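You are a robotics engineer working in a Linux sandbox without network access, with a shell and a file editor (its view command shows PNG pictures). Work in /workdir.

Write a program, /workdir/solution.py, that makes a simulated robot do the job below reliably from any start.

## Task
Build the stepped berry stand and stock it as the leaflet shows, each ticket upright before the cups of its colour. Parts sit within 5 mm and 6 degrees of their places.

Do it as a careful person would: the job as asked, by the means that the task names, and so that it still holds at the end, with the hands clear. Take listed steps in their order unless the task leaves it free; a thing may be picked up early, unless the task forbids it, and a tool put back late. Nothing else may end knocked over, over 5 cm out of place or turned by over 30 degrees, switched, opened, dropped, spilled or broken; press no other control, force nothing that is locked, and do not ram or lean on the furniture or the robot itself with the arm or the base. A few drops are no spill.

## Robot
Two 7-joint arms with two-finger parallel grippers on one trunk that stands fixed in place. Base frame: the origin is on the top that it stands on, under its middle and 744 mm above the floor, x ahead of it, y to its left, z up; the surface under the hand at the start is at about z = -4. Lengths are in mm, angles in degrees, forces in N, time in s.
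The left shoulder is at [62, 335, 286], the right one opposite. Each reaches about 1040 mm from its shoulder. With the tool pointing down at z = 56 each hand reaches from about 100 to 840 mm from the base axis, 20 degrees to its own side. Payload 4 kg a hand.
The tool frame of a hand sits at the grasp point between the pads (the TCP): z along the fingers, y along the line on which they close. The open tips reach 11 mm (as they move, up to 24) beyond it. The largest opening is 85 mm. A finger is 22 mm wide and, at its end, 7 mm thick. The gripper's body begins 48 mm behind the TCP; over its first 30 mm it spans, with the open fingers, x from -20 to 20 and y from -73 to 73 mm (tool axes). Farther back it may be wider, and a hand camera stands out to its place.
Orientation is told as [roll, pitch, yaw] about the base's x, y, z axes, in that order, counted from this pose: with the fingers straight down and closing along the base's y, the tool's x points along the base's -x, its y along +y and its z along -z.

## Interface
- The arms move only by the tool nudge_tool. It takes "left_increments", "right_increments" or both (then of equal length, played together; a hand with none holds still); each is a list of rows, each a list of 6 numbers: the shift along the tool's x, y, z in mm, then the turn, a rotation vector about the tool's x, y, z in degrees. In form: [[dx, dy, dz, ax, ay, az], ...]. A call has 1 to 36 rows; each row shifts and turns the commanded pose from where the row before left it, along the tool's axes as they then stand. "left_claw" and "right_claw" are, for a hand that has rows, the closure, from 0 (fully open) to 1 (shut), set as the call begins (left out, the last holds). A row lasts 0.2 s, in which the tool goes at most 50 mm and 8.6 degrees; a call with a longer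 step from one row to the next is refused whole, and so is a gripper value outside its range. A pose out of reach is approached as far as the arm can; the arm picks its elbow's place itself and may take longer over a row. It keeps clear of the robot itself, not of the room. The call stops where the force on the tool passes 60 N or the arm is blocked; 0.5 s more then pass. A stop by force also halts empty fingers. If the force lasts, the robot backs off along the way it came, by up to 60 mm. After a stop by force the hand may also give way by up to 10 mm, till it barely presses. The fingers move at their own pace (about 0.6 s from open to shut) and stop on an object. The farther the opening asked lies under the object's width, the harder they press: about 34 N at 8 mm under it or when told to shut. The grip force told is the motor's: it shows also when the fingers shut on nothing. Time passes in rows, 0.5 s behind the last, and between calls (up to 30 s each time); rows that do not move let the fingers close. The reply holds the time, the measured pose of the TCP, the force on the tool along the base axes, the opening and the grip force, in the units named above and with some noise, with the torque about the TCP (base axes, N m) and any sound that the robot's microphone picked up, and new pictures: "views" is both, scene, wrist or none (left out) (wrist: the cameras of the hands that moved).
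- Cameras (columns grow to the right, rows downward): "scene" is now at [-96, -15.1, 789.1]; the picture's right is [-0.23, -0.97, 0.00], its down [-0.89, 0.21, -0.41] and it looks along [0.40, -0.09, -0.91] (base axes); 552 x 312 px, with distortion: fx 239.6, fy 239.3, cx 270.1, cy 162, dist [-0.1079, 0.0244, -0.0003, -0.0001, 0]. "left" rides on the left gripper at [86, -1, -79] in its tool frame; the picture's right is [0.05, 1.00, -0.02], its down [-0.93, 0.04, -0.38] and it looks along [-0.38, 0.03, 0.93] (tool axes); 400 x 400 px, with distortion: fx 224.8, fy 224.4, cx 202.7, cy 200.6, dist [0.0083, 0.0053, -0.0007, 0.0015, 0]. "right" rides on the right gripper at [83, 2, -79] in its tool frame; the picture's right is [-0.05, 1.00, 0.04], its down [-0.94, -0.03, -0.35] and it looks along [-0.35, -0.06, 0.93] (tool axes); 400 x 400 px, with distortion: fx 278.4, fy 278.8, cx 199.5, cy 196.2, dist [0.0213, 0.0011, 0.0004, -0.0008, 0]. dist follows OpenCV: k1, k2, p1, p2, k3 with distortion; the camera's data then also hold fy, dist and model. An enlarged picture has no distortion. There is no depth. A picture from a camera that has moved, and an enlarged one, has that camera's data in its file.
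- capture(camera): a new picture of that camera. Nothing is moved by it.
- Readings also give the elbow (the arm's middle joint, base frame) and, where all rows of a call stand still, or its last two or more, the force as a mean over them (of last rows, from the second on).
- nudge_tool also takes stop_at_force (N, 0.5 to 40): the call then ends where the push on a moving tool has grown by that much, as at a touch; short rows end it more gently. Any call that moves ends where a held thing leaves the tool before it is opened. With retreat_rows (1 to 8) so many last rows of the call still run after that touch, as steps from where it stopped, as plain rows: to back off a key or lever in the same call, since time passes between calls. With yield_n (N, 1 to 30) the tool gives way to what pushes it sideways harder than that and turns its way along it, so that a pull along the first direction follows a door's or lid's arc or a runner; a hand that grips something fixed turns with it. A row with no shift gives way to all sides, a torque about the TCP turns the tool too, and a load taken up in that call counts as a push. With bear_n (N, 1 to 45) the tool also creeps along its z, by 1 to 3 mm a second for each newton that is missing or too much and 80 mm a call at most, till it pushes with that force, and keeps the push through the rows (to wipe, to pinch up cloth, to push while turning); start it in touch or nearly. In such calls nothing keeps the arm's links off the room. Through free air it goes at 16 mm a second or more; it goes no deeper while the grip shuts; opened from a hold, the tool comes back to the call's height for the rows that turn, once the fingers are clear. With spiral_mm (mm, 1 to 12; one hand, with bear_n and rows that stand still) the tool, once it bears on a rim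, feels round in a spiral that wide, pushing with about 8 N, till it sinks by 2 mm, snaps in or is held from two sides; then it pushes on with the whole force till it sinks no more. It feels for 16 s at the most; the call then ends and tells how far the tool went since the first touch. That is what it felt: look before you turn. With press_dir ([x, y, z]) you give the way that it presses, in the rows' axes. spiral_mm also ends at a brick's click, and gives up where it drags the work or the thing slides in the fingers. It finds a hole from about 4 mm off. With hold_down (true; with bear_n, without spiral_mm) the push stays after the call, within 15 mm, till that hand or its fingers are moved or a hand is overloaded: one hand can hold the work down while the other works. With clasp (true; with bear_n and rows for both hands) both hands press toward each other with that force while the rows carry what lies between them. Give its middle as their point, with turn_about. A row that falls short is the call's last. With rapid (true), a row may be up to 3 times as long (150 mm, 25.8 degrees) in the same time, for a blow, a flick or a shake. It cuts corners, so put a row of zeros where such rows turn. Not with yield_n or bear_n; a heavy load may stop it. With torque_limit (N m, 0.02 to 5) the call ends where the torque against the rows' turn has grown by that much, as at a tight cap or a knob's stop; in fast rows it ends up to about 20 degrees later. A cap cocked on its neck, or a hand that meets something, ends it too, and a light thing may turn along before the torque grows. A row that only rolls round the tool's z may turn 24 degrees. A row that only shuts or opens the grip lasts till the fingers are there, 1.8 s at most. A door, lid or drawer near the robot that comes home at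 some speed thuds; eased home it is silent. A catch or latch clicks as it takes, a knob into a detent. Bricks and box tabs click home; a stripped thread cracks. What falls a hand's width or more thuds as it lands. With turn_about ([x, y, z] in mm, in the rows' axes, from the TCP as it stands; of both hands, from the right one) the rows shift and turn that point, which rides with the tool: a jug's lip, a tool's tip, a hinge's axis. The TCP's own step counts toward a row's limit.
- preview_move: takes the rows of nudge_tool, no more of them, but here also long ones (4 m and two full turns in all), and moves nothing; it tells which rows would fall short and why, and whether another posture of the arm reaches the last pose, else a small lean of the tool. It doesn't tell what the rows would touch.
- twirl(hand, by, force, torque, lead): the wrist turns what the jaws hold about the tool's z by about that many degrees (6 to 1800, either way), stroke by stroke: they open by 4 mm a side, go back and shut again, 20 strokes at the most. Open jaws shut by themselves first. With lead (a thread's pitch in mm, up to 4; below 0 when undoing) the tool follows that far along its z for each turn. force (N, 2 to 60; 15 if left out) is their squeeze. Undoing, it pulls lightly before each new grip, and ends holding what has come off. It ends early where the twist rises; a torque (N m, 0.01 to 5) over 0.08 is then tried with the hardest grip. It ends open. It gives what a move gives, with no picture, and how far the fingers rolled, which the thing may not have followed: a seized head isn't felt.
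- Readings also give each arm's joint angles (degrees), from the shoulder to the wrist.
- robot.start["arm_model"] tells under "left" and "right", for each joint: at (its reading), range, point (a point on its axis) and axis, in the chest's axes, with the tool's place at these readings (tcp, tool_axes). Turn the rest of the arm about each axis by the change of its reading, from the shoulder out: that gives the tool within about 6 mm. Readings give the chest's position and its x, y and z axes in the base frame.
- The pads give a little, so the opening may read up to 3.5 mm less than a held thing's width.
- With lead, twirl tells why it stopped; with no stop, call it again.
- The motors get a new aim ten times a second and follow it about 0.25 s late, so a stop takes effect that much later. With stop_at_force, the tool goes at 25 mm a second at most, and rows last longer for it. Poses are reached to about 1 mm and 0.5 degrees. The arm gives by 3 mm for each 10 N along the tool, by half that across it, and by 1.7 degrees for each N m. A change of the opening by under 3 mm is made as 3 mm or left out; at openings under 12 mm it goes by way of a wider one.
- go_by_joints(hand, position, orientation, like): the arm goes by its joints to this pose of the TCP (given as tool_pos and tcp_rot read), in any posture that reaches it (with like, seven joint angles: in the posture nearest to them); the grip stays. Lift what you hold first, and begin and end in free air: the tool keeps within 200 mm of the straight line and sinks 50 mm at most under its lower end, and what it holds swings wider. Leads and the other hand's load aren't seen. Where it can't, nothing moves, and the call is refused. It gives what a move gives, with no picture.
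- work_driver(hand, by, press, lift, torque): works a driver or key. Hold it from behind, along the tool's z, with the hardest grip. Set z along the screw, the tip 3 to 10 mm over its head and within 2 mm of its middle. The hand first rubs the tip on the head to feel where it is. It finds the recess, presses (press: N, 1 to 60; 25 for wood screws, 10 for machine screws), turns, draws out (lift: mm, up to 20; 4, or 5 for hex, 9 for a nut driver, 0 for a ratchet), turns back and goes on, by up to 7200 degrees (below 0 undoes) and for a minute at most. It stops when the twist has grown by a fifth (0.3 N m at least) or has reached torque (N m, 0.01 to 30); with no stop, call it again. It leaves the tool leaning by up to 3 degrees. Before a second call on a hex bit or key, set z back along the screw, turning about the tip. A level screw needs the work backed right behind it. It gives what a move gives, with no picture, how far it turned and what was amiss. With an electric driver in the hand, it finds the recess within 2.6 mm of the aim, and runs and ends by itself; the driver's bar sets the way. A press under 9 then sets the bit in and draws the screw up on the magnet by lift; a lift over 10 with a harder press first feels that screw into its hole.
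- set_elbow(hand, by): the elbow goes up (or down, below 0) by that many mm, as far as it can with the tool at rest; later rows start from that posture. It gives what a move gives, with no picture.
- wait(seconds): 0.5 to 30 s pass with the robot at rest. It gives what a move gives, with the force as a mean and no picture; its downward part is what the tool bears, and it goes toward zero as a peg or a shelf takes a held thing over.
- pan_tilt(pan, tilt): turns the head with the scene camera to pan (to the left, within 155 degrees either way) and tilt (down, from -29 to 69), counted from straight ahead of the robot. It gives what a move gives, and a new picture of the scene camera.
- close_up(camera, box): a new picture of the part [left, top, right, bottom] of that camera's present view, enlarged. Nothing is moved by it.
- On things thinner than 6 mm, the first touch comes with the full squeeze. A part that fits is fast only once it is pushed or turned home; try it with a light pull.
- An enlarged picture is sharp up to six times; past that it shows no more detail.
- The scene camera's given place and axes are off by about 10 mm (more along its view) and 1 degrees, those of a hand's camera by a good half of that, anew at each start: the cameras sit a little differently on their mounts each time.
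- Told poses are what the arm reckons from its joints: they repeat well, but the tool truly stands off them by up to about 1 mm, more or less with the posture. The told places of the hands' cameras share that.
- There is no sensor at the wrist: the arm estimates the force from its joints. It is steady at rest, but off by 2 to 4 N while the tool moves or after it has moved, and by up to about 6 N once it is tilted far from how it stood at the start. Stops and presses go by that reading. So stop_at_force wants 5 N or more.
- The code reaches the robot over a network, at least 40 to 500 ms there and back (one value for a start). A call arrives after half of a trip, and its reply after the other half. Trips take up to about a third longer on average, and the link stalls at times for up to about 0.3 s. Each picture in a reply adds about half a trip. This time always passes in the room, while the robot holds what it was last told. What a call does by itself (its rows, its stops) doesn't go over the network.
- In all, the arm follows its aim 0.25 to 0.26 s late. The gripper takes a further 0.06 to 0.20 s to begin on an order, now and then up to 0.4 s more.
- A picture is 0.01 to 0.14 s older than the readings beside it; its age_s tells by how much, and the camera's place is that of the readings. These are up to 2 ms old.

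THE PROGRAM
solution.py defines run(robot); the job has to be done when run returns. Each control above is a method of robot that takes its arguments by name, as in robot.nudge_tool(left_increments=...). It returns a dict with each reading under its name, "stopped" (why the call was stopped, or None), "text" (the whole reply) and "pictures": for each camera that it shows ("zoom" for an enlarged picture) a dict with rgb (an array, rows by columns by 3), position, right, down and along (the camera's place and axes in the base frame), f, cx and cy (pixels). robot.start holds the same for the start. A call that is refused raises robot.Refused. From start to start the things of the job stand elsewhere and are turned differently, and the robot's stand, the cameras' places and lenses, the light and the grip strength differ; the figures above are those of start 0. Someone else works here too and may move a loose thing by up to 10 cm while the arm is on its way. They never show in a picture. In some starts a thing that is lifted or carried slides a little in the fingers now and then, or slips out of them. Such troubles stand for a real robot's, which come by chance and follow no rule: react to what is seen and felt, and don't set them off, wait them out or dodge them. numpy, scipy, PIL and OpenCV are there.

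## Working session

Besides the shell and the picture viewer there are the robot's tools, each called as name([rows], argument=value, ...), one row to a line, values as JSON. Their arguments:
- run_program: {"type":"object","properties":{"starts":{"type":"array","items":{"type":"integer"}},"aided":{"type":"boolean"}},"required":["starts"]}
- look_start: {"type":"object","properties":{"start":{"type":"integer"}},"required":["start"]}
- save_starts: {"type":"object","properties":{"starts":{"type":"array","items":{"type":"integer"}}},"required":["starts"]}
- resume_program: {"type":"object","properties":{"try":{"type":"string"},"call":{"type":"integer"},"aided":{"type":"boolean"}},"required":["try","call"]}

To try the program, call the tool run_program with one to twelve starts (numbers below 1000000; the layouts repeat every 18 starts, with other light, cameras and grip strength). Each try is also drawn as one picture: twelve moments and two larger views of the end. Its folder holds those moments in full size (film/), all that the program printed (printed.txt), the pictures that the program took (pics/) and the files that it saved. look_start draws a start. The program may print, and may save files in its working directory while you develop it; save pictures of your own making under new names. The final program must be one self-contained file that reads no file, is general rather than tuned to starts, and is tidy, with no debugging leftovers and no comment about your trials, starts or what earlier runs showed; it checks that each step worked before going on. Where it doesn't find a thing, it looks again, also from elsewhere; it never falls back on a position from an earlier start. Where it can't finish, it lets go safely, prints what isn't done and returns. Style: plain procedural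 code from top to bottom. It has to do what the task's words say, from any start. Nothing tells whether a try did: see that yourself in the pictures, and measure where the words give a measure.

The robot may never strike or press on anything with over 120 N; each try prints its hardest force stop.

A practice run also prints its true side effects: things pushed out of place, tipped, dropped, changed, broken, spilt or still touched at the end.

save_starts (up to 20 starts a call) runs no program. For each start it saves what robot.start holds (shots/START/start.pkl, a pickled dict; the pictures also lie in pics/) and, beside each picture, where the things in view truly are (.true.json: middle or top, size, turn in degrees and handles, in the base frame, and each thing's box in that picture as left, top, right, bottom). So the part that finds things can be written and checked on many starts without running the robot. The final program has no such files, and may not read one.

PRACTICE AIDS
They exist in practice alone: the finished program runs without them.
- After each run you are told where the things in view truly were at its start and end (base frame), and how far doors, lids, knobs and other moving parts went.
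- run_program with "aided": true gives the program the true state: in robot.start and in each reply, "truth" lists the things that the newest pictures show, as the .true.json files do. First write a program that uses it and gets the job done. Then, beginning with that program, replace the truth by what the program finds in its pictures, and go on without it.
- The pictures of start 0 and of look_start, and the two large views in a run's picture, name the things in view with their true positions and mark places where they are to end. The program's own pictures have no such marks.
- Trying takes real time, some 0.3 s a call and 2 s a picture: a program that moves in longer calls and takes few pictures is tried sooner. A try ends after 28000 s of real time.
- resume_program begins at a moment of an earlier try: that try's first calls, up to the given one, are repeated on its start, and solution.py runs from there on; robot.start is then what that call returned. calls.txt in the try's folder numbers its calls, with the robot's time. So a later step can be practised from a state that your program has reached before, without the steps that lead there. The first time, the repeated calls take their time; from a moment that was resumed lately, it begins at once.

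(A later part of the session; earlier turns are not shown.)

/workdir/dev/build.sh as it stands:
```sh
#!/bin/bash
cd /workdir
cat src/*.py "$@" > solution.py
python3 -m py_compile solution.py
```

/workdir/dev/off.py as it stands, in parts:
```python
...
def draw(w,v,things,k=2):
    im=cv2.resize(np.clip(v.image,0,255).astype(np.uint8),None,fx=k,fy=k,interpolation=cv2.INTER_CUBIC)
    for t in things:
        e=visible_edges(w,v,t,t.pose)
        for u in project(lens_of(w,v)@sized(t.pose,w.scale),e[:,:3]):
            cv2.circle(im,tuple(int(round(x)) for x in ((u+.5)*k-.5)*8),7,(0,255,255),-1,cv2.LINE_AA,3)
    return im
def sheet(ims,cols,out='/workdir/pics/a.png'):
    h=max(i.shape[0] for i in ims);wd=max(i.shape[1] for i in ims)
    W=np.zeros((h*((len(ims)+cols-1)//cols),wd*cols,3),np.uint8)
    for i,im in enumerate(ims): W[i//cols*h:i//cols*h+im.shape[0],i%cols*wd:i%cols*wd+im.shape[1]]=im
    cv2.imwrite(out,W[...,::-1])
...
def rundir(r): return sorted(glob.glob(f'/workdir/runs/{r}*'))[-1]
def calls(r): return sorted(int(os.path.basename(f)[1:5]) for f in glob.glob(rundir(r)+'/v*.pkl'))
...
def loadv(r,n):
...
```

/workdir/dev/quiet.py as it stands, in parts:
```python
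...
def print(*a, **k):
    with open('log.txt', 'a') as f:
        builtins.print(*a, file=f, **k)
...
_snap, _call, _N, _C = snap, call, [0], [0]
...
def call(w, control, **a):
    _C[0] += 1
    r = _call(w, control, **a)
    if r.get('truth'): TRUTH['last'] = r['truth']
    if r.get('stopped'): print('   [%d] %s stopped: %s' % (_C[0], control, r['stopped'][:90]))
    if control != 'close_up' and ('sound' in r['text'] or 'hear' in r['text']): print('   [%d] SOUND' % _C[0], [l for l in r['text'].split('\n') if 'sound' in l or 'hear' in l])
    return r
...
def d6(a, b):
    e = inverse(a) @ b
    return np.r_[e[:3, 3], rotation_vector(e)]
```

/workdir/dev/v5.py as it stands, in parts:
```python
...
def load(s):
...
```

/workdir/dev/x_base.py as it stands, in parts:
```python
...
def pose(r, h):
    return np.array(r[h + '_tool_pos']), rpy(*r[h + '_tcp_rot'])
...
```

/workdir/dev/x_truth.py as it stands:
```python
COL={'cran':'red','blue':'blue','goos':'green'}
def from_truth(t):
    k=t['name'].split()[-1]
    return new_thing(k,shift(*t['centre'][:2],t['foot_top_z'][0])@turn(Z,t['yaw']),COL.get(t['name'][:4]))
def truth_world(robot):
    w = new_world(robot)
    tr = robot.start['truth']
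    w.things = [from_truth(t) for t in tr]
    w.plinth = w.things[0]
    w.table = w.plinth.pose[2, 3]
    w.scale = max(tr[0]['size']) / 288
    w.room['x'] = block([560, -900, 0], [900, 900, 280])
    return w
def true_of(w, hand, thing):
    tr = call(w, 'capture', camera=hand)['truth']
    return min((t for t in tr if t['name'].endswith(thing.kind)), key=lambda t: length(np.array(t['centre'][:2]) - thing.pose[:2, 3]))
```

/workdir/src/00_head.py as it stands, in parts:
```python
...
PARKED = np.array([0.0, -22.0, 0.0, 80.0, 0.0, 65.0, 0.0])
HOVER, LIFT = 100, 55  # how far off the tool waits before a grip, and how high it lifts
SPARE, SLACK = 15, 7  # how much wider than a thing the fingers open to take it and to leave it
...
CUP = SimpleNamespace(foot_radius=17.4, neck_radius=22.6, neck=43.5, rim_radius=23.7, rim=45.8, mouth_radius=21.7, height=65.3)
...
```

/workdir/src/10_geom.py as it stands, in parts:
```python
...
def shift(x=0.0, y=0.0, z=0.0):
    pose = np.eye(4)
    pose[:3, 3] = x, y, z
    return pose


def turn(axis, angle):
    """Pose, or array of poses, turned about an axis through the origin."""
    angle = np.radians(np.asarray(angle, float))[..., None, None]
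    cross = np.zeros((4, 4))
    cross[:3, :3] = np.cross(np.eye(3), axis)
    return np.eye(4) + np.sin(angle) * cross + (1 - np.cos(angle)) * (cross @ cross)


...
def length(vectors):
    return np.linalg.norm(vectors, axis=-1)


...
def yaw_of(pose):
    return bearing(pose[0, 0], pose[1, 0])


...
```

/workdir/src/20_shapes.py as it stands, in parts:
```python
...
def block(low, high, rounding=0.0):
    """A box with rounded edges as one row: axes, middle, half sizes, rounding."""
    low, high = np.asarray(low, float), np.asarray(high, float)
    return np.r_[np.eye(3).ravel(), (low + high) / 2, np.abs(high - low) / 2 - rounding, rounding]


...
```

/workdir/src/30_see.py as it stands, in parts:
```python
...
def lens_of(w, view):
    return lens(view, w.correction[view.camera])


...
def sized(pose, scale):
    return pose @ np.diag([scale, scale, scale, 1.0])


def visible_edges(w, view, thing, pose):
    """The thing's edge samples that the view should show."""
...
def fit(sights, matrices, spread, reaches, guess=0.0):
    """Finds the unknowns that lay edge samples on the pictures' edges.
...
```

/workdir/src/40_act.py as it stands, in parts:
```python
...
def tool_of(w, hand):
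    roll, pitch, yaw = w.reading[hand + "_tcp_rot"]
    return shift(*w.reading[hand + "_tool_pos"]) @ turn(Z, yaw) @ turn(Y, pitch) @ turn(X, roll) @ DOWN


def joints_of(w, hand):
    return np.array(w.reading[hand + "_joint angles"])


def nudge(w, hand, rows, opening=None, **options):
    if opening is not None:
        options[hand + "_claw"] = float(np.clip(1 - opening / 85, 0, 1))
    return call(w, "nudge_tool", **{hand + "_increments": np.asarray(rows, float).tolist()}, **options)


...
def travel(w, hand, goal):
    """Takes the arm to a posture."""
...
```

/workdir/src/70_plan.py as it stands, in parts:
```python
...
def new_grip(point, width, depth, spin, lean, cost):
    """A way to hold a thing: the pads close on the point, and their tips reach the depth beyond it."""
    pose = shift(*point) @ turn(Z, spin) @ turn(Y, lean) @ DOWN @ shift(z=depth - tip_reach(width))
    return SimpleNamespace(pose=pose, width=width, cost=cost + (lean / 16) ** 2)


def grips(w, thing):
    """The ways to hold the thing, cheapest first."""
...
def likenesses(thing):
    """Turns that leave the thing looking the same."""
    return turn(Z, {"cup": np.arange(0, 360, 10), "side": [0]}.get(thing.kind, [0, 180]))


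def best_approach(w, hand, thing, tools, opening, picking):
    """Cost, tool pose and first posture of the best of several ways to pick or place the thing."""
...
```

```bash
cd /workdir && for s in 0 1 3 5 6; do echo "### $s"; cat runs/013_start$s/log.txt | sed 's/nudge_tool stopped.*held thing left.*/LEFT/' | cut -c1-320; done
```

```text
### 0
empty right 0:0.0/24.7 30:0.1/0.1 3:-1.0/0.0 85:0.1/0.0 scale 1.0243055555555556
{'name': 'cranberry cup', 'centre': [223.0, -445.0, 29.0], 'size': [48.0, 48.0, 67.0], 'yaw': -78.0, 'tilt': 0, 'foot_top_z': [-4.0, 63.0]}
   [10] nudge_tool stopped: stopped in row 7 (right hand): the arm was blocked (upper arm on something outside); the c
T stopped in row 7 (right hand): the arm was blocked (upper arm on something outside); the commanded pose is now the measured one
{'name': 'gooseberry cup', 'centre': [355.0, -320.0, 29.0], 'size': [48.0, 48.0, 67.0], 'yaw': 167.0, 'tilt': 0, 'foot_top_z': [-4.0, 63.0]}
CUP 2.4 48.6 gooseberry cup [355.0, -320.0, 29.0] [48.0, 48.0, 67.0]
   -1.4/2.0 -1.4/2.9 -1.4/2.7 -1.4/2.3 -1.4/1.8 lifted [355.0, -320.0, 70.0] [48.0, 48.0, 67.0] -1.4 2.0
   -1.4/2.7 -1.4/2.8 -1.4/2.8 -1.4/2.6 -1.4/2.9
   -1.4/3.4 -1.4/3.3 -1.4/3.1 -1.4/3.3 -1.4/3.4
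T the right hand fell short
### 1
empty right 0:0.0/73.0 30:0.0/0.1 3:-1.0/0.5 85:0.2/0.0 scale 0.9513888888888888
{'name': 'cranberry cup', 'centre': [433.0, -444.0, 22.0], 'size': [45.0, 44.0, 62.0], 'yaw': 171.0, 'tilt': 0, 'foot_top_z': [-9.0, 53.0]}
CUP 2.4 45.1 cranberry cup [433.0, -444.0, 22.0] [45.0, 44.0, 62.0]
   -2.3/0.7 -2.3/1.0 -2.3/0.7 -2.3/1.4 -2.3/1.6 lifted [433.0, -444.0, 62.0] [45.0, 44.0, 62.0] -2.3 1.0
   -2.3/0.9 -2.3/1.1 -2.3/0.6 -2.3/1.1 -2.3/1.0
   -2.3/0.0 -2.3/1.1 -2.3/0.0 -2.3/0.7 -2.3/0.9
CUP 3.0 45.1 cranberry cup [228.0, -596.0, 22.0] [45.0, 44.0, 62.0]
   -3.9/4.0 -3.9/3.7 -3.9/4.5 -3.5/4.3 -3.5/4.2 lifted [228.0, -596.0, 62.0] [45.0, 44.0, 62.0] -3.9 3.9
   -2.7/2.2 -2.7/1.9 -2.7/1.7 -2.7/2.0 -2.7/1.9
   -2.7/1.5 -2.7/1.8 -2.7/1.7 -2.7/1.7 -2.7/1.7
T the right hand fell short
CUP 3.6 45.1 blueberry cup [320.0, -533.0, 22.0] [45.0, 44.0, 62.0]
   -3.1/3.0 -3.1/2.3 -3.1/2.8 -3.1/2.3 -3.1/2.1 lifted [320.0, -533.0, 62.0] [45.0, 44.0, 62.0] -3.1 2.1
   -2.7/2.7 -2.7/2.3 -2.7/2.5 -2.7/2.1 -2.7/2.7
   -4.3/4.5 -4.3/4.0 -4.3/4.3 -4.3/4.5 -4.3/4.2
CUP 4.2 45.1 gooseberry cup [442.0, -379.0, 22.0] [45.0, 44.0, 62.0]
   -4.7/4.8 -4.7/5.2 -4.7/5.5 -4.7/5.0 -4.7/4.5 lifted [442.0, -379.0, 62.0] [45.0, 44.0, 62.0] -4.7 4.8
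   -3.9/1.7 -3.9/2.0 -3.9/2.0 -3.9/2.2 -3.9/2.0
   -3.5/1.6 -3.5/1.6 -3.5/1.7 -3.5/1.6 -3.5/2.3
### 3
empty right 0:0.0/51.7 30:0.0/0.1 3:-1.1/0.0 85:-0.3/0.1 scale 1.0763888888888888
{'name': 'cranberry cup', 'centre': [312.0, -590.0, 31.0], 'size': [51.0, 50.0, 71.0], 'yaw': -139.0, 'tilt': 0, 'foot_top_z': [-5.0, 66.0]}
CUP 2.4 51.0 cranberry cup [312.0, -590.0, 31.0] [51.0, 50.0, 71.0]
   -2.5/9.3 -2.5/8.7 -2.5/9.0 -2.5/8.6 -2.5/9.1 lifted [312.0, -590.0, 70.0] [51.0, 50.0, 71.0] -2.5 8.9
   -1.3/3.0 -1.3/3.5 -1.3/3.6 -1.3/3.6 -1.3/3.6
   -2.3/8.1 -2.3/7.5 -2.3/7.6 -2.3/7.9 -2.3/7.7
CUP 3.0 51.0 blueberry cup [372.0, -736.0, 31.0] [51.0, 50.0, 71.0]
   -2.3/3.8 -2.3/3.4 -2.3/3.4 -2.3/3.7 -2.3/3.1 lifted [372.0, -736.0, 70.0] [51.0, 50.0, 71.0] -2.3 3.1
   -3.0/7.1 -3.0/7.0 -3.0/7.6 -3.0/7.6 -3.0/6.9
   [65] LEFT
   -3.0/0.1 -3.0/0.0 -3.0/0.0 -3.0/0.0 -3.0/0.1
CUP 3.6 51.0 gooseberry cup [219.0, -526.0, 31.0] [51.0, 50.0, 71.0]
   -2.5/9.0 -2.5/9.3 -2.5/8.7 -2.5/8.9 -2.5/9.2 lifted [219.0, -526.0, 70.0] [51.0, 50.0, 71.0] -2.5 8.5
   -2.3/6.4 -2.3/6.6 -2.3/6.2 -2.3/5.8 -2.3/6.1
   -2.3/6.1 -2.3/6.2 -2.3/6.5 -2.3/6.2 -2.3/6.2
CUP 4.2 51.0 gooseberry cup [341.0, -461.0, 31.0] [51.0, 50.0, 71.0]
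   [111] LEFT
   -4.2/0.1 -4.2/0.1 -4.2/0.1 -4.2/0.0 -4.2/0.0 lifted [341.0, -461.0, 31.0] [51.0, 50.0, 71.0] -4.2 0.1
   -4.2/0.0 -4.2/0.0 -4.2/0.0 -4.2/0.1 -4.2/0.0
   -4.2/0.0 -4.2/0.1 -4.2/0.1 -4.2/0.0 -4.2/0.0
### 5
empty right 0:0.0/31.0 30:0.0/0.1 3:-1.0/0.0 85:0.2/0.1 scale 0.9409722222222222
{'name': 'cranberry cup', 'centre': [235.0, -433.0, 31.0], 'size': [45.0, 44.0, 62.0], 'yaw': 126.0, 'tilt': 0, 'foot_top_z': [0.0, 61.0]}
   [10] nudge_tool stopped: stopped in row 8 (right hand): the arm was blocked (upper arm on something outside); the c
T stopped in row 8 (right hand): the arm was blocked (upper arm on something outside); the commanded pose is now the measured one
{'name': 'cranberry cup', 'centre': [353.0, -447.0, 31.0], 'size': [45.0, 44.0, 62.0], 'yaw': -79.0, 'tilt': 0, 'foot_top_z': [0.0, 61.0]}
CUP 2.4 44.6 cranberry cup [353.0, -447.0, 31.0] [45.0, 44.0, 62.0]
   -1.1/2.5 -1.1/3.4 -1.1/2.9 -1.1/3.1 -1.1/2.9 lifted [353.0, -447.0, 70.0] [45.0, 44.0, 62.0] -1.1 2.7
   -1.1/3.2 -1.1/2.8 -1.1/3.4 -1.1/3.7 -1.1/3.5
   -1.4/3.4 -1.4/3.4 -1.4/3.7 -1.4/2.7 -1.4/3.7
CUP 3.0 44.6 blueberry cup [409.0, -261.0, 31.0] [45.0, 44.0, 62.0]
   -1.4/3.6 -1.4/3.6 -1.4/3.9 -1.4/4.0 -1.4/3.7 lifted [409.0, -261.0, 71.0] [45.0, 44.0, 62.0] -1.4 3.2
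   -1.4/4.2 -1.4/4.0 -1.4/3.6 -1.4/4.0 -1.4/4.2
   -1.4/3.3 -1.4/3.5 -1.4/3.9 -1.4/3.8 -1.4/3.4
T the right hand fell short
CUP 3.6 44.6 gooseberry cup [330.0, -306.0, 31.0] [45.0, 44.0, 62.0]
   -1.4/5.4 -1.4/5.3 -1.4/5.6 -1.4/5.5 -1.4/5.3 lifted [330.0, -306.0, 71.0] [45.0, 44.0, 62.0] -1.4 5.1
   -1.4/4.6 -1.4/4.7 -1.4/4.9 -1.4/4.0 -1.4/4.7
   -1.4/5.9 -1.4/6.2 -1.4/6.3 -1.4/6.1 -1.4/5.5
T the right hand fell short
### 6
empty right 0:0.0/57.1 30:0.0/0.0 3:1.0/0.0 85:0.2/0.0 scale 0.9826388888888888
T go_by_joints was refused: it found no way there; nothing moved
{'name': 'cranberry cup', 'centre': [338.0, -446.0, 29.0], 'size': [46.0, 46.0, 64.0], 'yaw': 23.0, 'tilt': 0, 'foot_top_z': [-3.0, 62.0]}
CUP 2.4 46.6 cranberry cup [338.0, -446.0, 29.0] [46.0, 46.0, 64.0]
   -2.1/1.3 -2.1/1.5 -2.1/0.8 -2.1/0.2 -2.1/0.7 lifted [338.0, -447.0, 70.0] [46.0, 46.0, 64.0] -2.1 0.6
   -2.1/1.0 -1.8/0.3 -1.8/0.3 -1.8/0.8 -2.1/0.3
   -1.8/0.6 -1.8/0.8 -1.8/1.0 -1.8/0.7 -1.8/0.3
CUP 3.0 46.6 blueberry cup [226.0, -165.0, 29.0] [46.0, 46.0, 64.0]
   -2.6/0.7 -2.6/1.7 -2.6/1.4 -2.6/1.8 -2.6/1.5 lifted [226.0, -165.0, 70.0] [46.0, 46.0, 64.0] -2.6 1.1
   -2.1/1.6 -2.1/1.6 -2.1/1.5 -2.1/1.0 -2.1/1.1
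   [66] LEFT
   -3.1/0.0 -3.1/0.1 -3.1/0.0 -3.1/0.0 -3.1/0.1
CUP 3.6 46.6 blueberry cup [430.0, -64.0, 29.0] [46.0, 46.0, 64.0]
   -3.1/3.1 -3.1/3.0 -3.1/3.1 -3.1/2.8 -3.1/2.9 lifted [430.0, -64.0, 70.0] [46.0, 46.0, 64.0] -3.1 2.7
   -3.4/4.6 -3.4/4.7 -3.4/4.9 -3.4/4.8 -3.4/4.6
   -3.4/4.5 -3.4/5.0 -3.4/5.1 -3.4/5.3 -3.4/5.4
CUP 4.2 46.6 gooseberry cup [342.0, -383.0, 29.0] [46.0, 46.0, 64.0]
   -4.1/0.0 -4.1/0.1 -4.1/0.1 -4.1/0.0 -4.1/0.1 lifted [337.0, -447.0, 29.0] [46.0, 46.0, 64.0] -4.1 0.0
   -4.1/0.0 -4.1/0.1 -4.1/0.0 -4.1/0.1 -4.1/0.0
   -4.1/0.2 -4.1/0.2 -4.1/0.0 -4.1/0.1 -4.1/0.1
```

```bash
cd /workdir && python3 - <<'E'
p='dev/quiet.py';s=open(p).read()
s+='''
_glide = glide
def glide(w, hand, goal, *a, **k):
    j0, t0 = joints_of(w, hand), tool_of(w, hand)
    try:
        return _glide(w, hand, goal, *a, **k)
    except Trouble:
        print('   GLIDE', _C[0], 'wanted', d6(t0, goal), 'miss', d6(goal, tool_of(w, hand)), j0, joints_of(w, hand), w.reading['text'].split('\\n')[0][:200])
        raise
'''
open(p,'w').write(s)
E
cat > dev/x_cup.py <<'E'
def run(robot):
    w = truth_world(robot)
    cups = [t for t in w.things if t.kind == 'cup' and 100 < t.pose[0, 3] < 470]
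    w.room['y'] = block([-500, min(t.pose[1, 3] for t in w.things) - 110, 0], [900, -1500, 1280])
    def sf(hand, o):
        return nudge(w, hand, np.zeros((3, 6)), o)
    hand = 'left'
    thing = [t for t in w.things if t.kind == 'tread'][1]
    g = grips(w, thing)[0]
    c, tool, joints = best_approach(w, hand, thing, thing.pose @ likenesses(thing) @ g.pose, g.width + SPARE, True)
    travel(w, hand, joints); glide(w, hand, tool, 10, g.width + SPARE)
    out = []
    for k in (8, -0.5, 0, 0.4, 0.8, 1.2, 1.6, 2, 3, 4, 6):
        r = sf(hand, g.width - k); r2 = call(w, 'wait', seconds=1.5)
        out.append('%.1f:%.1f/%.0f,%.0f' % (k, r[hand + '_width'] - g.width, r[hand + '_grip_force'], r2[hand + '_grip_force']))
        sf(hand, g.width + 4)
    print('tread', *out)
    glide(w, hand, tool @ shift(z=-HOVER), 20)
    travel(w, 'left', PARKED)
    hand = 'right'
    i = 0
    for thing in cups:
        try:
            g = grips(w, thing)[0]
            k, depth = ((2.0, 19), (2.4, 19), (2.4, 28), (2.8, 28), (0, 0))[min(i, 4)]
            g = new_grip(w.scale * (CUP.rim - 1) * Z, g.width, depth, 0, 0, 0)
            c, tool, joints = best_approach(w, hand, thing, thing.pose @ likenesses(thing) @ g.pose, g.width + SPARE, True)
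            if tool is None or i > 3: continue
            travel(w, hand, joints)
            t = true_of(w, hand, thing)
            if length(tool[:2, 3] - t['centre'][:2]) > 3: continue
            glide(w, hand, tool, 10, g.width + SPARE)
            i += 1
            print('CUP', k, depth, round(g.width, 1), t['name'], t['centre'])
            for step in (3.1, 10):
                out = []
                for rep in range(9):
                    sf(hand, g.width - k + step)
                    r = sf(hand, g.width - k)
                    out.append('%.1f/%.1f' % (r[hand + '_width'] - g.width, r[hand + '_grip_force']))
                    sf(hand, g.width + 8)
                print('  ', step, *out)
            glide(w, hand, tool @ shift(z=-HOVER), 20)
        except Trouble as t:
            print('T', t)
E
dev/build.sh dev/quiet.py dev/x_truth.py dev/x_cup.py; python3 - <<'E'
from dev.off import *
import builtins
for r in ('012_start4','012_start6'):
    w=SimpleNamespace(**pickle.load(open(sorted(glob.glob(rundir(r)+'/w*.pkl'))[0],'rb')))
    builtins.print([(t.name,t.pose[:2,3].round().tolist()) for t in w.things if t.kind=='cup'])
E
echo "import builtins; print = S.print = builtins.print" >> dev/off.py; rm -f log.txt
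```

```text
[('red cup', [330.0, -485.0]), ('green cup', [329.0, -375.0]), ('blue cup', [447.0, -471.0]), ('red cup', [427.0, -341.0]), ('green cup', [295.0, -310.0]), ('blue cup', [564.0, -247.0]), ('red cup', [359.0, -262.0]), ('green cup', [111.0, 13.0]), ('blue cup', [122.0, -191.0])]
[('red cup', [560.0, -266.0]), ('green cup', [342.0, -383.0]), ('blue cup', [-10.0, -194.0]), ('red cup', [195.0, -277.0]), ('green cup', [101.0, -166.0]), ('blue cup', [430.0, -64.0]), ('red cup', [339.0, -447.0]), ('green cup', [479.0, -322.0]), ('blue cup', [226.0, -165.0])]
```

run_program(starts=[1,3,5], aided=true)

```text
start 1: the program crashed; ended at 71 s after 37 calls; force stops 0; side effects: none; picture: runs/014_start1/film.png
truly, at the start (base frame, mm): grooved plinth middle [323.0, -140.0, 7.0], turned 13.0 degrees; stepped side middle [459.0, 112.0, 51.0], turned 94.0 degrees; stepped side middle [506.0, 116.0, 51.0], turned 94.0 degrees; cup tread middle [131.0, 145.0, -3.0], turned -84.0 degrees; cup tread middle [270.0, 125.0, -3.0], turned -66.0 degrees; cup tread middle [366.0, 202.0, -3.0], turned -78.0 degrees; cranberry cup middle [541.0, -188.0, 22.0], turned 81.0 degrees; cranberry cup middle [433.0, -444.0, 22.0], turned 171.0 degrees; cranberry cup middle [228.0, -596.0, 22.0], turned -173.0 degrees; cranberry ticket middle [536.0, -380.0, 14.0], turned -85.0 degrees; blueberry cup middle [272.0, -333.0, 22.0], turned 169.0 degrees; blueberry cup middle [320.0, -533.0, 22.0], turned -99.0 degrees; blueberry cup middle [625.0, -427.0, 22.0], turned 10.0 degrees; blueberry ticket middle [530.0, -310.0, 14.0], turned 95.0 degrees; gooseberry cup middle [442.0, -379.0, 22.0], turned -29.0 degrees; gooseberry cup middle [282.0, -401.0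, 22.0], turned 88.0 degrees
truly, at the end (base frame, mm): grooved plinth middle [323.0, -140.0, 7.0], turned 13.0 degrees; stepped side middle [459.0, 112.0, 51.0], turned 94.0 degrees; stepped side middle [506.0, 116.0, 51.0], turned 94.0 degrees; cup tread middle [131.0, 145.0, -3.0], turned -84.0 degrees; cup tread middle [248.0, 177.0, -3.0], turned -57.0 degrees; cup tread middle [366.0, 202.0, -3.0], turned -78.0 degrees; cranberry cup middle [541.0, -188.0, 22.0], turned 81.0 degrees; cranberry cup middle [433.0, -444.0, 22.0], turned 171.0 degrees; cranberry cup middle [228.0, -596.0, 22.0], turned -173.0 degrees; cranberry ticket middle [536.0, -380.0, 14.0], turned -85.0 degrees; blueberry cup middle [272.0, -333.0, 22.0], turned 169.0 degrees; blueberry cup middle [320.0, -533.0, 22.0], turned -99.0 degrees; blueberry cup middle [625.0, -427.0, 22.0], turned 10.0 degrees; blueberry ticket middle [530.0, -310.0, 14.0], turned 95.0 degrees; gooseberry cup middle [442.0, -379.0, 22.0], turned -29.0 degrees; gooseberry cup middle [282.0, -401.0, 22.0], turned 88.0 degrees
Traceback (most recent call last):
  File "solution.py", line 1529, in run
    glide(w, hand, tool @ shift(z=-HOVER), 20)
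    ~~~~~^^^^^^^^^^^^^^^^^^^^^^^^^^^^^^^^^^^^^
  File "solution.py", line 1492, in glide
    return _glide(w, hand, goal, *a, **k)
  File "solution.py", line 616, in glide
    raise Trouble(reply["stopped"] or f"the {hand} hand fell short")
<run_path>.Trouble: the left hand fell short

start 3: the program ran to its end; ended at 291 s after 162 calls; force stops 0; side effects: the hand isn't clear of bs gooseberry0; picture: runs/014_start3/film.png
truly, at the start (base frame, mm): grooved plinth middle [305.0, -252.0, 14.0], turned 178.0 degrees; stepped side middle [532.0, 79.0, 63.0], turned 77.0 degrees; stepped side middle [585.0, 67.0, 63.0], turned 77.0 degrees; cup tread middle [174.0, 109.0, 2.0], turned 84.0 degrees; cup tread middle [314.0, 65.0, 2.0], turned -95.0 degrees; cup tread middle [421.0, 105.0, 2.0], turned -92.0 degrees; cranberry cup middle [-36.0, -458.0, 31.0], turned 92.0 degrees; cranberry cup middle [88.0, -450.0, 31.0], turned -148.0 degrees; cranberry cup middle [312.0, -590.0, 31.0], turned -139.0 degrees; cranberry ticket middle [399.0, -539.0, 21.0], turned -98.0 degrees; blueberry cup middle [372.0, -736.0, 31.0], turned 28.0 degrees; blueberry cup middle [84.0, -595.0, 31.0], turned -106.0 degrees; blueberry cup middle [531.0, -567.0, 31.0], turned -6.0 degrees; blueberry ticket middle [410.0, -461.0, 21.0], turned 82.0 degrees; gooseberry cup middle [219.0, -526.0, 31.0], turned 14.0 degrees; gooseberry cup middle [341.0, -461.0, 31.0], turned 49.0 degrees
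truly, at the end (base frame, mm): grooved plinth middle [305.0, -252.0, 14.0], turned 178.0 degrees; stepped side middle [532.0, 79.0, 63.0], turned 77.0 degrees; stepped side middle [585.0, 67.0, 63.0], turned 77.0 degrees; cup tread middle [174.0, 109.0, 2.0], turned 84.0 degrees; cup tread middle [314.0, 65.0, 2.0], turned -95.0 degrees; cup tread middle [421.0, 105.0, 2.0], turned -92.0 degrees; cranberry cup middle [-36.0, -458.0, 31.0], turned 92.0 degrees; cranberry cup middle [88.0, -450.0, 31.0], turned -148.0 degrees; cranberry cup middle [217.0, -589.0, 30.0], turned -149.0 degrees; cranberry ticket middle [399.0, -539.0, 21.0], turned -98.0 degrees; blueberry cup middle [84.0, -595.0, 31.0], turned -106.0 degrees; blueberry cup middle [531.0, -567.0, 31.0], turned -6.0 degrees; blueberry ticket middle [410.0, -461.0, 21.0], turned 82.0 degrees; gooseberry cup middle [235.0, -520.0, 31.0], turned 11.0 degrees; gooseberry cup middle [341.0, -461.0, 31.0], turned 49.0 degrees; gooseberry cup middle [238.0, -452.0, 31.0], turned -3.0 degrees

start 5: the program crashed; ended at 18 s after 3 calls; force stops 0; side effects: none; picture: runs/014_start5/film.png
truly, at the start (base frame, mm): grooved plinth middle [353.0, -22.0, 16.0], turned -77.0 degrees; stepped side middle [435.0, 386.0, 59.0], turned 91.0 degrees; stepped side middle [482.0, 387.0, 59.0], turned 91.0 degrees; cup tread middle [71.0, 203.0, 6.0], turned -170.0 degrees; cup tread middle [271.0, 281.0, 6.0], turned -79.0 degrees; cup tread middle [340.0, 320.0, 6.0], turned -77.0 degrees; cranberry cup middle [235.0, -433.0, 31.0], turned 126.0 degrees; cranberry cup middle [353.0, -447.0, 31.0], turned -79.0 degrees; cranberry cup middle [154.0, -322.0, 31.0], turned 87.0 degrees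; cranberry ticket middle [519.0, -263.0, 22.0], turned -77.0 degrees; blueberry cup middle [409.0, -261.0, 31.0], turned -163.0 degrees; blueberry cup middle [628.0, -278.0, 31.0], turned 86.0 degrees; blueberry cup middle [133.0, -131.0, 31.0], turned -124.0 degrees; blueberry ticket middle [503.0, -196.0, 22.0], turned -77.0 degrees; gooseberry cup middle [330.0, -306.0, 31.0], turned 16.0 degrees; gooseberry cup middle [240.0, -220.0, 31.0], turned -133.0 degrees
truly, at the end (base frame, mm): grooved plinth middle [353.0, -22.0, 16.0], turned -77.0 degrees; stepped side middle [435.0, 386.0, 59.0], turned 91.0 degrees; stepped side middle [482.0, 387.0, 59.0], turned 91.0 degrees; cup tread middle [71.0, 203.0, 6.0], turned -170.0 degrees; cup tread middle [271.0, 281.0, 6.0], turned -79.0 degrees; cup tread middle [340.0, 320.0, 6.0], turned -77.0 degrees; cranberry cup middle [235.0, -433.0, 31.0], turned 126.0 degrees; cranberry cup middle [353.0, -447.0, 31.0], turned -79.0 degrees; cranberry cup middle [154.0, -322.0, 31.0], turned 87.0 degrees; cranberry ticket middle [519.0, -263.0, 22.0], turned -77.0 degrees; blueberry cup middle [409.0, -261.0, 31.0], turned -163.0 degrees; blueberry cup middle [628.0, -278.0, 31.0], turned 86.0 degrees; blueberry cup middle [133.0, -131.0, 31.0], turned -124.0 degrees; blueberry ticket middle [503.0, -196.0, 22.0], turned -77.0 degrees; gooseberry cup middle [330.0, -306.0, 31.0], turned 16.0 degrees; gooseberry cup middle [240.0, -220.0, 31.0], turned -133.0 degrees
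Traceback (most recent call last):
  File "solution.py", line 1522, in run
    travel(w, hand, joints); glide(w, hand, tool, 10, g.width + SPARE)
                             ~~~~~^^^^^^^^^^^^^^^^^^^^^^^^^^^^^^^^^^^^
  File "solution.py", line 1492, in glide
    return _glide(w, hand, goal, *a, **k)
  File "solution.py", line 616, in glide
    raise Trouble(reply["stopped"] or f"the {hand} hand fell short")
<run_path>.Trouble: the left hand fell short
```

```bash
cd /workdir && for s in 1 3 5; do echo "### $s"; cat runs/014_start$s/log.txt | sed 's/nudge_tool stopped.*held thing left.*/LEFT/' | cut -c1-420; done
```

```text
### 1
tread 8.0:-6.6/6,6 -0.5:1.0/1,1 0.0:1.0/1,1 0.4:0.2/1,2 0.8:-0.2/0,0 1.2:-1.0/0,0 1.6:-1.0/0,0 2.0:-2.2/0,0 3.0:-3.0/0,1 4.0:-3.8/1,1 6.0:-5.8/1,1
   GLIDE 37 wanted [ -0.81  -1.92 -90.94  -1.3    0.4   -0.4 ] miss [-1.51 -1.77  9.06 -1.1   0.3  -0.3 ] [ 18.3  39.5 -37.3 134.2  63.9  27.  -43.6] [ -0.5  30.9 -58.  129.5  40.2  40.2 -20.6] clock: 70.6
### 3
tread 8.0:-0.1/70,70 -0.5:0.6/0,0 0.0:-0.1/1,1 0.4:-0.1/1,0 0.8:-0.1/5,6 1.2:-0.1/7,7 1.6:-0.1/19,19 2.0:-0.1/21,20 3.0:-0.1/21,21 4.0:-0.1/27,27 6.0:-0.1/42,41
CUP 2.0 19 51.0 cranberry cup [312.0, -590.0, 31.0]
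   3.1 -1.3/1.6 -1.1/1.7 -1.3/2.9 -1.3/2.3 -2.3/6.6 -1.3/2.6 -1.1/1.5 -2.3/6.6 -1.3/2.5
   10 -1.1/2.1 -1.1/1.0 -1.3/3.1 -1.3/1.9 -1.1/1.2 -1.3/3.3 -1.3/2.4 -1.1/1.3 -1.3/2.7
CUP 2.4 19 51.0 blueberry cup [372.0, -736.0, 31.0]
   3.1 -1.3/0.9 -2.3/2.9 -1.8/1.6 -1.8/1.6 -1.8/0.6 -1.3/0.7 -2.3/2.5 -1.8/1.9 -1.8/1.6
   10 -1.8/1.2 -2.3/2.4 -1.8/1.6 -1.8/1.6 -1.8/1.1 -1.3/0.7 -2.3/2.3 -1.8/1.3 -1.8/1.6
   GLIDE 161 wanted [ 0.65 -0.25 99.52 -0.    0.1  -0.  ] miss [  2.43  -2.67 -12.32   0.     0.2   -0.2 ] [-106.2   24.6  -70.3  133.4   34.8   43.4    4.8] [-82.7  34.  -43.2 140.5  60.8  25.8 -19.2] clock: 288.2
T the right hand fell short
   [162] go_by_joints stopped: stopped (right hand): the held thing left the tool; the commanded pose is now the measured
T stopped (right hand): the held thing left the tool; the commanded pose is now the measured one
### 5
   GLIDE 3 wanted [ -0.1   -0.22 100.04  -0.1   -0.1   -0.2 ] miss [ -0.37   1.36 -43.54   0.1    0.3   -0.2 ] [  13.6    7.7    0.8  141.4    0.    31.  -113.5] [ -24.3   29.1  -49.3  144.9   56.2   26.5 -175.8] clock: 18.2
```

```bash
cd /workdir && cat > dev/x_rel.py <<'E'
def run(robot):
    def tr(tag):
        r = robot.capture(camera='right')
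        r2 = robot.wait(seconds=0.5)
        print(tag, [(t['centre'], t['tilt']) for t in r['truth'] if t['name'] == 'cranberry cup'], r2['right_width'], r2['right_grip_force'], r2['right_tool_pos'])
    print(robot.start['arm_model']['right']['range'])
    tr('start')
    r = robot.nudge_tool(right_increments=[[0] * 6] * 3, right_claw=1 - 51.9 / 85); print(r['text'][-200:], r['stopped'])
    tr('opened')
    for i in range(3):
        r = robot.nudge_tool(right_increments=[[0, 0, -10, 0, 0, 0]] * 2); print(r['stopped'])
        tr('back')
E
dev/build.sh dev/quiet.py dev/x_rel.py
```

```text
(no output)
```

resume_program(try="011_start1", call=228, aided=true)

```text
start 1: the program ran to its end; ended at 351 s after 14 calls; force stops 0; side effects: none; picture: runs/015_start1/film.png
truly, at the start (base frame, mm): grooved plinth middle [323.0, -140.0, 7.0], turned 13.0 degrees; stepped side middle [459.0, 112.0, 51.0], turned 94.0 degrees; stepped side middle [506.0, 116.0, 51.0], turned 94.0 degrees; cup tread middle [131.0, 145.0, -3.0], turned -84.0 degrees; cup tread middle [270.0, 125.0, -3.0], turned -66.0 degrees; cup tread middle [366.0, 202.0, -3.0], turned -78.0 degrees; cranberry cup middle [541.0, -188.0, 22.0], turned 81.0 degrees; cranberry cup middle [433.0, -444.0, 22.0], turned 171.0 degrees; cranberry cup middle [228.0, -596.0, 22.0], turned -173.0 degrees; cranberry ticket middle [536.0, -380.0, 14.0], turned -85.0 degrees; blueberry cup middle [272.0, -333.0, 22.0], turned 169.0 degrees; blueberry cup middle [320.0, -533.0, 22.0], turned -99.0 degrees; blueberry cup middle [625.0, -427.0, 22.0], turned 10.0 degrees; blueberry ticket middle [530.0, -310.0, 14.0], turned 95.0 degrees; gooseberry cup middle [442.0, -379.0,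 22.0], turned -29.0 degrees; gooseberry cup middle [282.0, -401.0, 22.0], turned 88.0 degrees
truly, at the end (base frame, mm): grooved plinth middle [324.0, -141.0, 7.0], turned 13.0 degrees; stepped side middle [436.0, -105.0, 51.0], turned 103.0 degrees; stepped side middle [207.0, -157.0, 51.0], turned 103.0 degrees; cup tread middle [321.0, -132.0, 66.0], turned -167.0 degrees; cup tread middle [307.0, -71.0, 96.0], turned -167.0 degrees; cup tread middle [334.0, -191.0, 36.0], turned 13.0 degrees; cranberry cup middle [541.0, -188.0, 22.0], turned 81.0 degrees; cranberry cup middle [433.0, -444.0, 22.0], turned 171.0 degrees; cranberry cup middle [207.0, -313.0, 11.0], turned -127.0 degrees; cranberry ticket middle [536.0, -380.0, 14.0], turned -85.0 degrees; blueberry cup middle [275.0, -347.0, 22.0], turned 174.0 degrees; blueberry cup middle [320.0, -533.0, 22.0], turned -99.0 degrees; blueberry cup middle [625.0, -427.0, 22.0], turned 10.0 degrees; blueberry ticket middle [530.0, -310.0, 14.0], turned 95.0 degrees; gooseberry cup middle [442.0, -379.0, 22.0], turned -29.0 degrees; gooseberry cup middle [282.0, -401.0, 22.0], turned 88.0 degrees
```

```bash
cd /workdir && cat runs/015*/log.txt
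```

```text
[[-175.0, 175.0], [-126.0, 126.0], [-175.0, 175.0], [2.0, 145.0], [-175.0, 175.0], [-117.0, 117.0], [-175.0, 175.0]]
start [([541.0, -188.0, 22.0], 0), ([433.0, -444.0, 22.0], 0), ([267.0, -199.0, 75.0], 4)] 41.2 4.1 [267.5, -195.9, 96.6]
 659.1]
right joints allow a turn about the tool's z of: [310.0, -230.0]
chest position: [0.1, -0.1, 285.9]
chest axes: [[1.0, 0.0, 0.0], [0.0, 1.0, 0.0], [0.0, 0.0, 1.0]]
head pan, tilt: [-0.1, 58.0] None
opened [([541.0, -188.0, 22.0], 0), ([433.0, -444.0, 22.0], 0), ([207.0, -313.0, 11.0], 83)] 51.6 0.1 [267.6, -195.8, 96.5]
None
back [([541.0, -188.0, 22.0], 0), ([433.0, -444.0, 22.0], 0), ([207.0, -313.0, 11.0], 83)] 51.6 0.1 [268.5, -190.5, 115.8]
None
back [([541.0, -188.0, 22.0], 0), ([433.0, -444.0, 22.0], 0), ([207.0, -313.0, 11.0], 83)] 51.6 0.1 [269.1, -185.1, 134.8]
None
back [([541.0, -188.0, 22.0], 0), ([433.0, -444.0, 22.0], 0), ([207.0, -313.0, 11.0], 83)] 51.6 0.0 [269.9, -180.3, 154.3]
```

```bash
cd /workdir && cat > dev/c1.py <<'E'
from dev.off import *
ims=[]
for r in ('012_start1','012_start4','012_start6'):
    prev=None
    for n in calls(r):
        if n<70: continue
        w,v=loadv(r,n)
        if v.camera=='scene': continue
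        h=v.camera;tool=tool_of(w,h)
        cup=min((t for t in w.things if t.kind=='cup' and t.pose is not None),key=lambda t:length(t.pose[:2,3]-tool[:2,3]))
        if tool[2,3]>90: continue
        W=2*w.scale*CUP.rim_radius
        cup.pose=shift(*cup.pose[:3,3])@turn(Z,yaw_of(tool))
        g=min(1,(w.reading[h+'_width']+1.5)/W)-1
        x=np.array([0,0,0,g,0.])
        for it in range(2):
            P=lambda x:cup.pose@shift(x[0],x[1],0)@np.diag([1+x[2],1+x[3],1+x[4],1])
            e=visible_edges(w,v,cup,P(x))
            x,d,sh=fit([(v,e)],lambda x:[lens_of(w,v)@sized(P(x),w.scale)],[.5,1.5,.1,.1,.003],[8,5,3,2,2],x)
        print(r,n,'read %.1f F %.1f'%(w.reading[h+'_width']-W,w.reading[h+'_grip_force']),x[:2],'dx %.1f dy %.1f'%(x[2]*W,x[3]*W),d[2:4]*W,sh)
E
python3 -m dev.c1
```

```text
012_start1 97 read 15.4 F 0.1 [-0.07  0.1 ] dx -0.1 dy 0.7 [1.04 0.44] [0.76]
012_start1 119 read -9.8 F 0.0 [-0.03  0.25] dx -0.6 dy -0.5 [1.3  3.18] [0.23]
012_start1 126 read 15.4 F 0.0 [-0.11 -0.33] dx 0.1 dy 1.1 [0.92 0.47] [0.8]
012_start1 134 read -11.8 F 7.6 [-0.04 -0.93] dx 0.3 dy -5.0 [0.99 1.14] [0.62]
012_start1 141 read 14.6 F 0.0 [-0.06 -0.03] dx -0.1 dy 1.4 [0.93 0.56] [0.72]
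012_start1 163 read -9.4 F 0.1 [-0.03  0.13] dx -0.0 dy -1.6 [1.46 2.11] [0.23]
012_start1 170 read 15.4 F 0.1 [ 0.   -0.28] dx -0.1 dy 1.1 [0.88 0.53] [0.81]
012_start1 178 read -12.2 F 7.8 [-0.06  0.21] dx -1.6 dy 0.0 [1.26 3.8 ] [0.31]
012_start1 185 read 40.6 F 1.3 [-0.03 -0.43] dx -0.2 dy 0.2 [1.53 1.89] [0.67]
012_start1 192 read 15.0 F 0.1 [-0.02  0.68] dx -0.2 dy 1.4 [0.99 0.51] [0.73]
012_start1 200 read -14.6 F 8.2 [-0.02  0.08] dx -0.3 dy -0.1 [1.39 3.2 ] [0.32]
012_start1 207 read 15.0 F 0.1 [-0.05 -0.6 ] dx -0.2 dy 1.1 [1.   0.55] [0.68]
012_start1 230 read 14.6 F 0.0 [-0.02 -0.17] dx 0.5 dy -2.8 [0.94 0.39] [0.74]
012_start1 239 read 15.0 F 0.2 [ 0.   -0.01] dx 0.6 dy 0.7 [2.58 0.83] [0.11]
012_start1 262 read 15.0 F 0.0 [ 0.01 -0.01] dx -0.3 dy 0.4 [2.82 0.99] [0.09]
012_start4 102 read 15.5 F 0.1 [-0.01 -0.4 ] dx 0.4 dy 2.0 [0.98 0.4 ] [0.62]
012_start4 125 read 15.5 F 0.1 [-0.03 -0.17] dx 0.3 dy 1.3 [0.9  0.51] [0.55]
012_start4 132 read 15.5 F 0.1 [-0.05 -0.49] dx 1.3 dy 1.1 [0.93 0.38] [0.62]
012_start4 140 read -5.9 F 30.9 [ 0.  -0.4] dx 0.3 dy -3.3 [0.87 0.58] [0.67]
012_start4 147 read 15.5 F 0.2 [-0.03  0.04] dx -0.2 dy 0.7 [0.75 0.52] [0.58]
012_start4 170 read 14.5 F 0.1 [0.09 0.33] dx 0.5 dy -0.2 [1.01 0.52] [0.69]
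012_start4 177 read 14.5 F 0.1 [ 0.08 -0.19] dx -0.2 dy 0.4 [0.75 0.45] [0.67]
012_start4 185 read -8.5 F 20.1 [-0.05 -0.19] dx 0.3 dy -6.5 [0.91 0.5 ] [0.73]
012_start4 194 read 15.5 F 0.1 [0.02 0.03] dx -0.4 dy 1.4 [1.03 0.55] [0.73]
012_start4 217 read 15.7 F 0.0 [ 0.06 -0.55] dx -0.7 dy 1.6 [0.95 0.54] [0.66]
012_start4 226 read 15.0 F 0.1 [ 0.05 -0.34] dx 0.2 dy 0.3 [1.06 0.42] [0.71]
012_start4 234 read -7.1 F 32.7 [ 0.09 -0.34] dx 0.6 dy -4.5 [0.88 0.57] [0.69]
012_start4 243 read 15.7 F 0.0 [-0.05  0.13] dx -0.7 dy 1.3 [1.03 0.52] [0.67]
012_start4 266 read 15.5 F 0.1 [-0.02 -0.76] dx -0.3 dy 1.6 [0.98 0.5 ] [0.67]
012_start4 275 read 15.5 F 0.1 [-0.05  0.05] dx 0.8 dy 0.3 [0.9  0.41] [0.63]
012_start4 283 read -9.0 F 31.1 [0.   0.77] dx 0.0 dy -7.0 [0.96 0.51] [0.76]
012_start4 292 read 15.5 F 0.1 [-0.04  0.14] dx 0.6 dy 2.2 [1.01 0.4 ] [0.65]
012_start4 315 read 15.5 F 0.1 [-0.06 -0.03] dx -0.6 dy 1.6 [1.07 0.5 ] [0.6]
012_start6 99 read 14.8 F 0.2 [-0.09 -0.45] dx -0.1 dy -0.0 [0.96 0.53] [0.62]
012_start6 111 read -3.6 F 0.0 [-0.03 -0.02] dx -0.2 dy -5.7 [0.99 0.52] [0.57]
012_start6 118 read 15.1 F 0.1 [-0.06  0.23] dx 0.2 dy 0.8 [0.97 0.44] [0.79]
012_start6 126 read -12.4 F 8.5 [ 0.   -0.08] dx 0.5 dy -0.4 [1.29 3.34] [0.31]
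012_start6 135 read 15.6 F 0.1 [-0.08 -0.12] dx 0.2 dy 1.2 [0.99 0.58] [0.65]
012_start6 143 read -12.9 F 8.9 [-0.02 -0.  ] dx -0.3 dy -0.3 [1.4  4.49] [0.29]
012_start6 151 read 15.1 F 0.1 [ 0.02 -0.08] dx 0.4 dy 0.6 [1.   0.67] [0.68]
012_start6 174 read 14.8 F 0.2 [ 0.03 -1.4 ] dx 0.1 dy -3.2 [1.06 0.61] [0.61]
012_start6 181 read 14.8 F 0.1 [-0.01  0.  ] dx 0.2 dy 0.6 [0.84 0.51] [0.81]
012_start6 189 read -13.9 F 0.1 [-0.    0.09] dx -0.2 dy -0.2 [1.36 3.88] [0.22]
012_start6 199 read 14.8 F 0.1 [0.02 0.05] dx 0.9 dy 1.2 [0.74 0.45] [0.63]
012_start6 206 read -11.9 F 0.0 [ 0.01 -0.06] dx 0.5 dy -0.1 [1.28 2.43] [0.33]
012_start6 215 read 14.8 F 0.0 [ 0.06 -0.3 ] dx 0.6 dy 0.4 [0.84 0.51] [0.75]
012_start6 225 read -1.9 F 0.1 [-0.01 -0.23] dx 0.8 dy -5.0 [1.23 1.46] [0.66]
```

```bash
cd /workdir && python3 - <<'E'
from dev.off import *
ims=[]
for r,ns in (('011_start4',[75,79,95,111]),('011_start0',[69,71,73]),('011_start3',[74])):
    cs=[n for n in calls(r) if loadv(r,n)[1].camera!='scene' and n>60];print(r,cs)
    for n in ns:
        n=min(cs,key=lambda c:abs(c-n));w,v=loadv(r,n);im=draw(w,v,[t for t in w.things if t.pose is not None],1).copy();cv2.putText(im,r[-1]+':'+str(n),(2,14),0,.5,(255,255,0));ims.append(im)
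sheet(ims,4)
E
```

```text
011_start4 [66, 68, 70, 72, 75, 79, 95, 111]
011_start0 [66, 71, 73, 75, 93, 95, 97, 115]
011_start3 [61, 67, 71, 73, 75, 93, 95, 97, 115, 117, 119]
```

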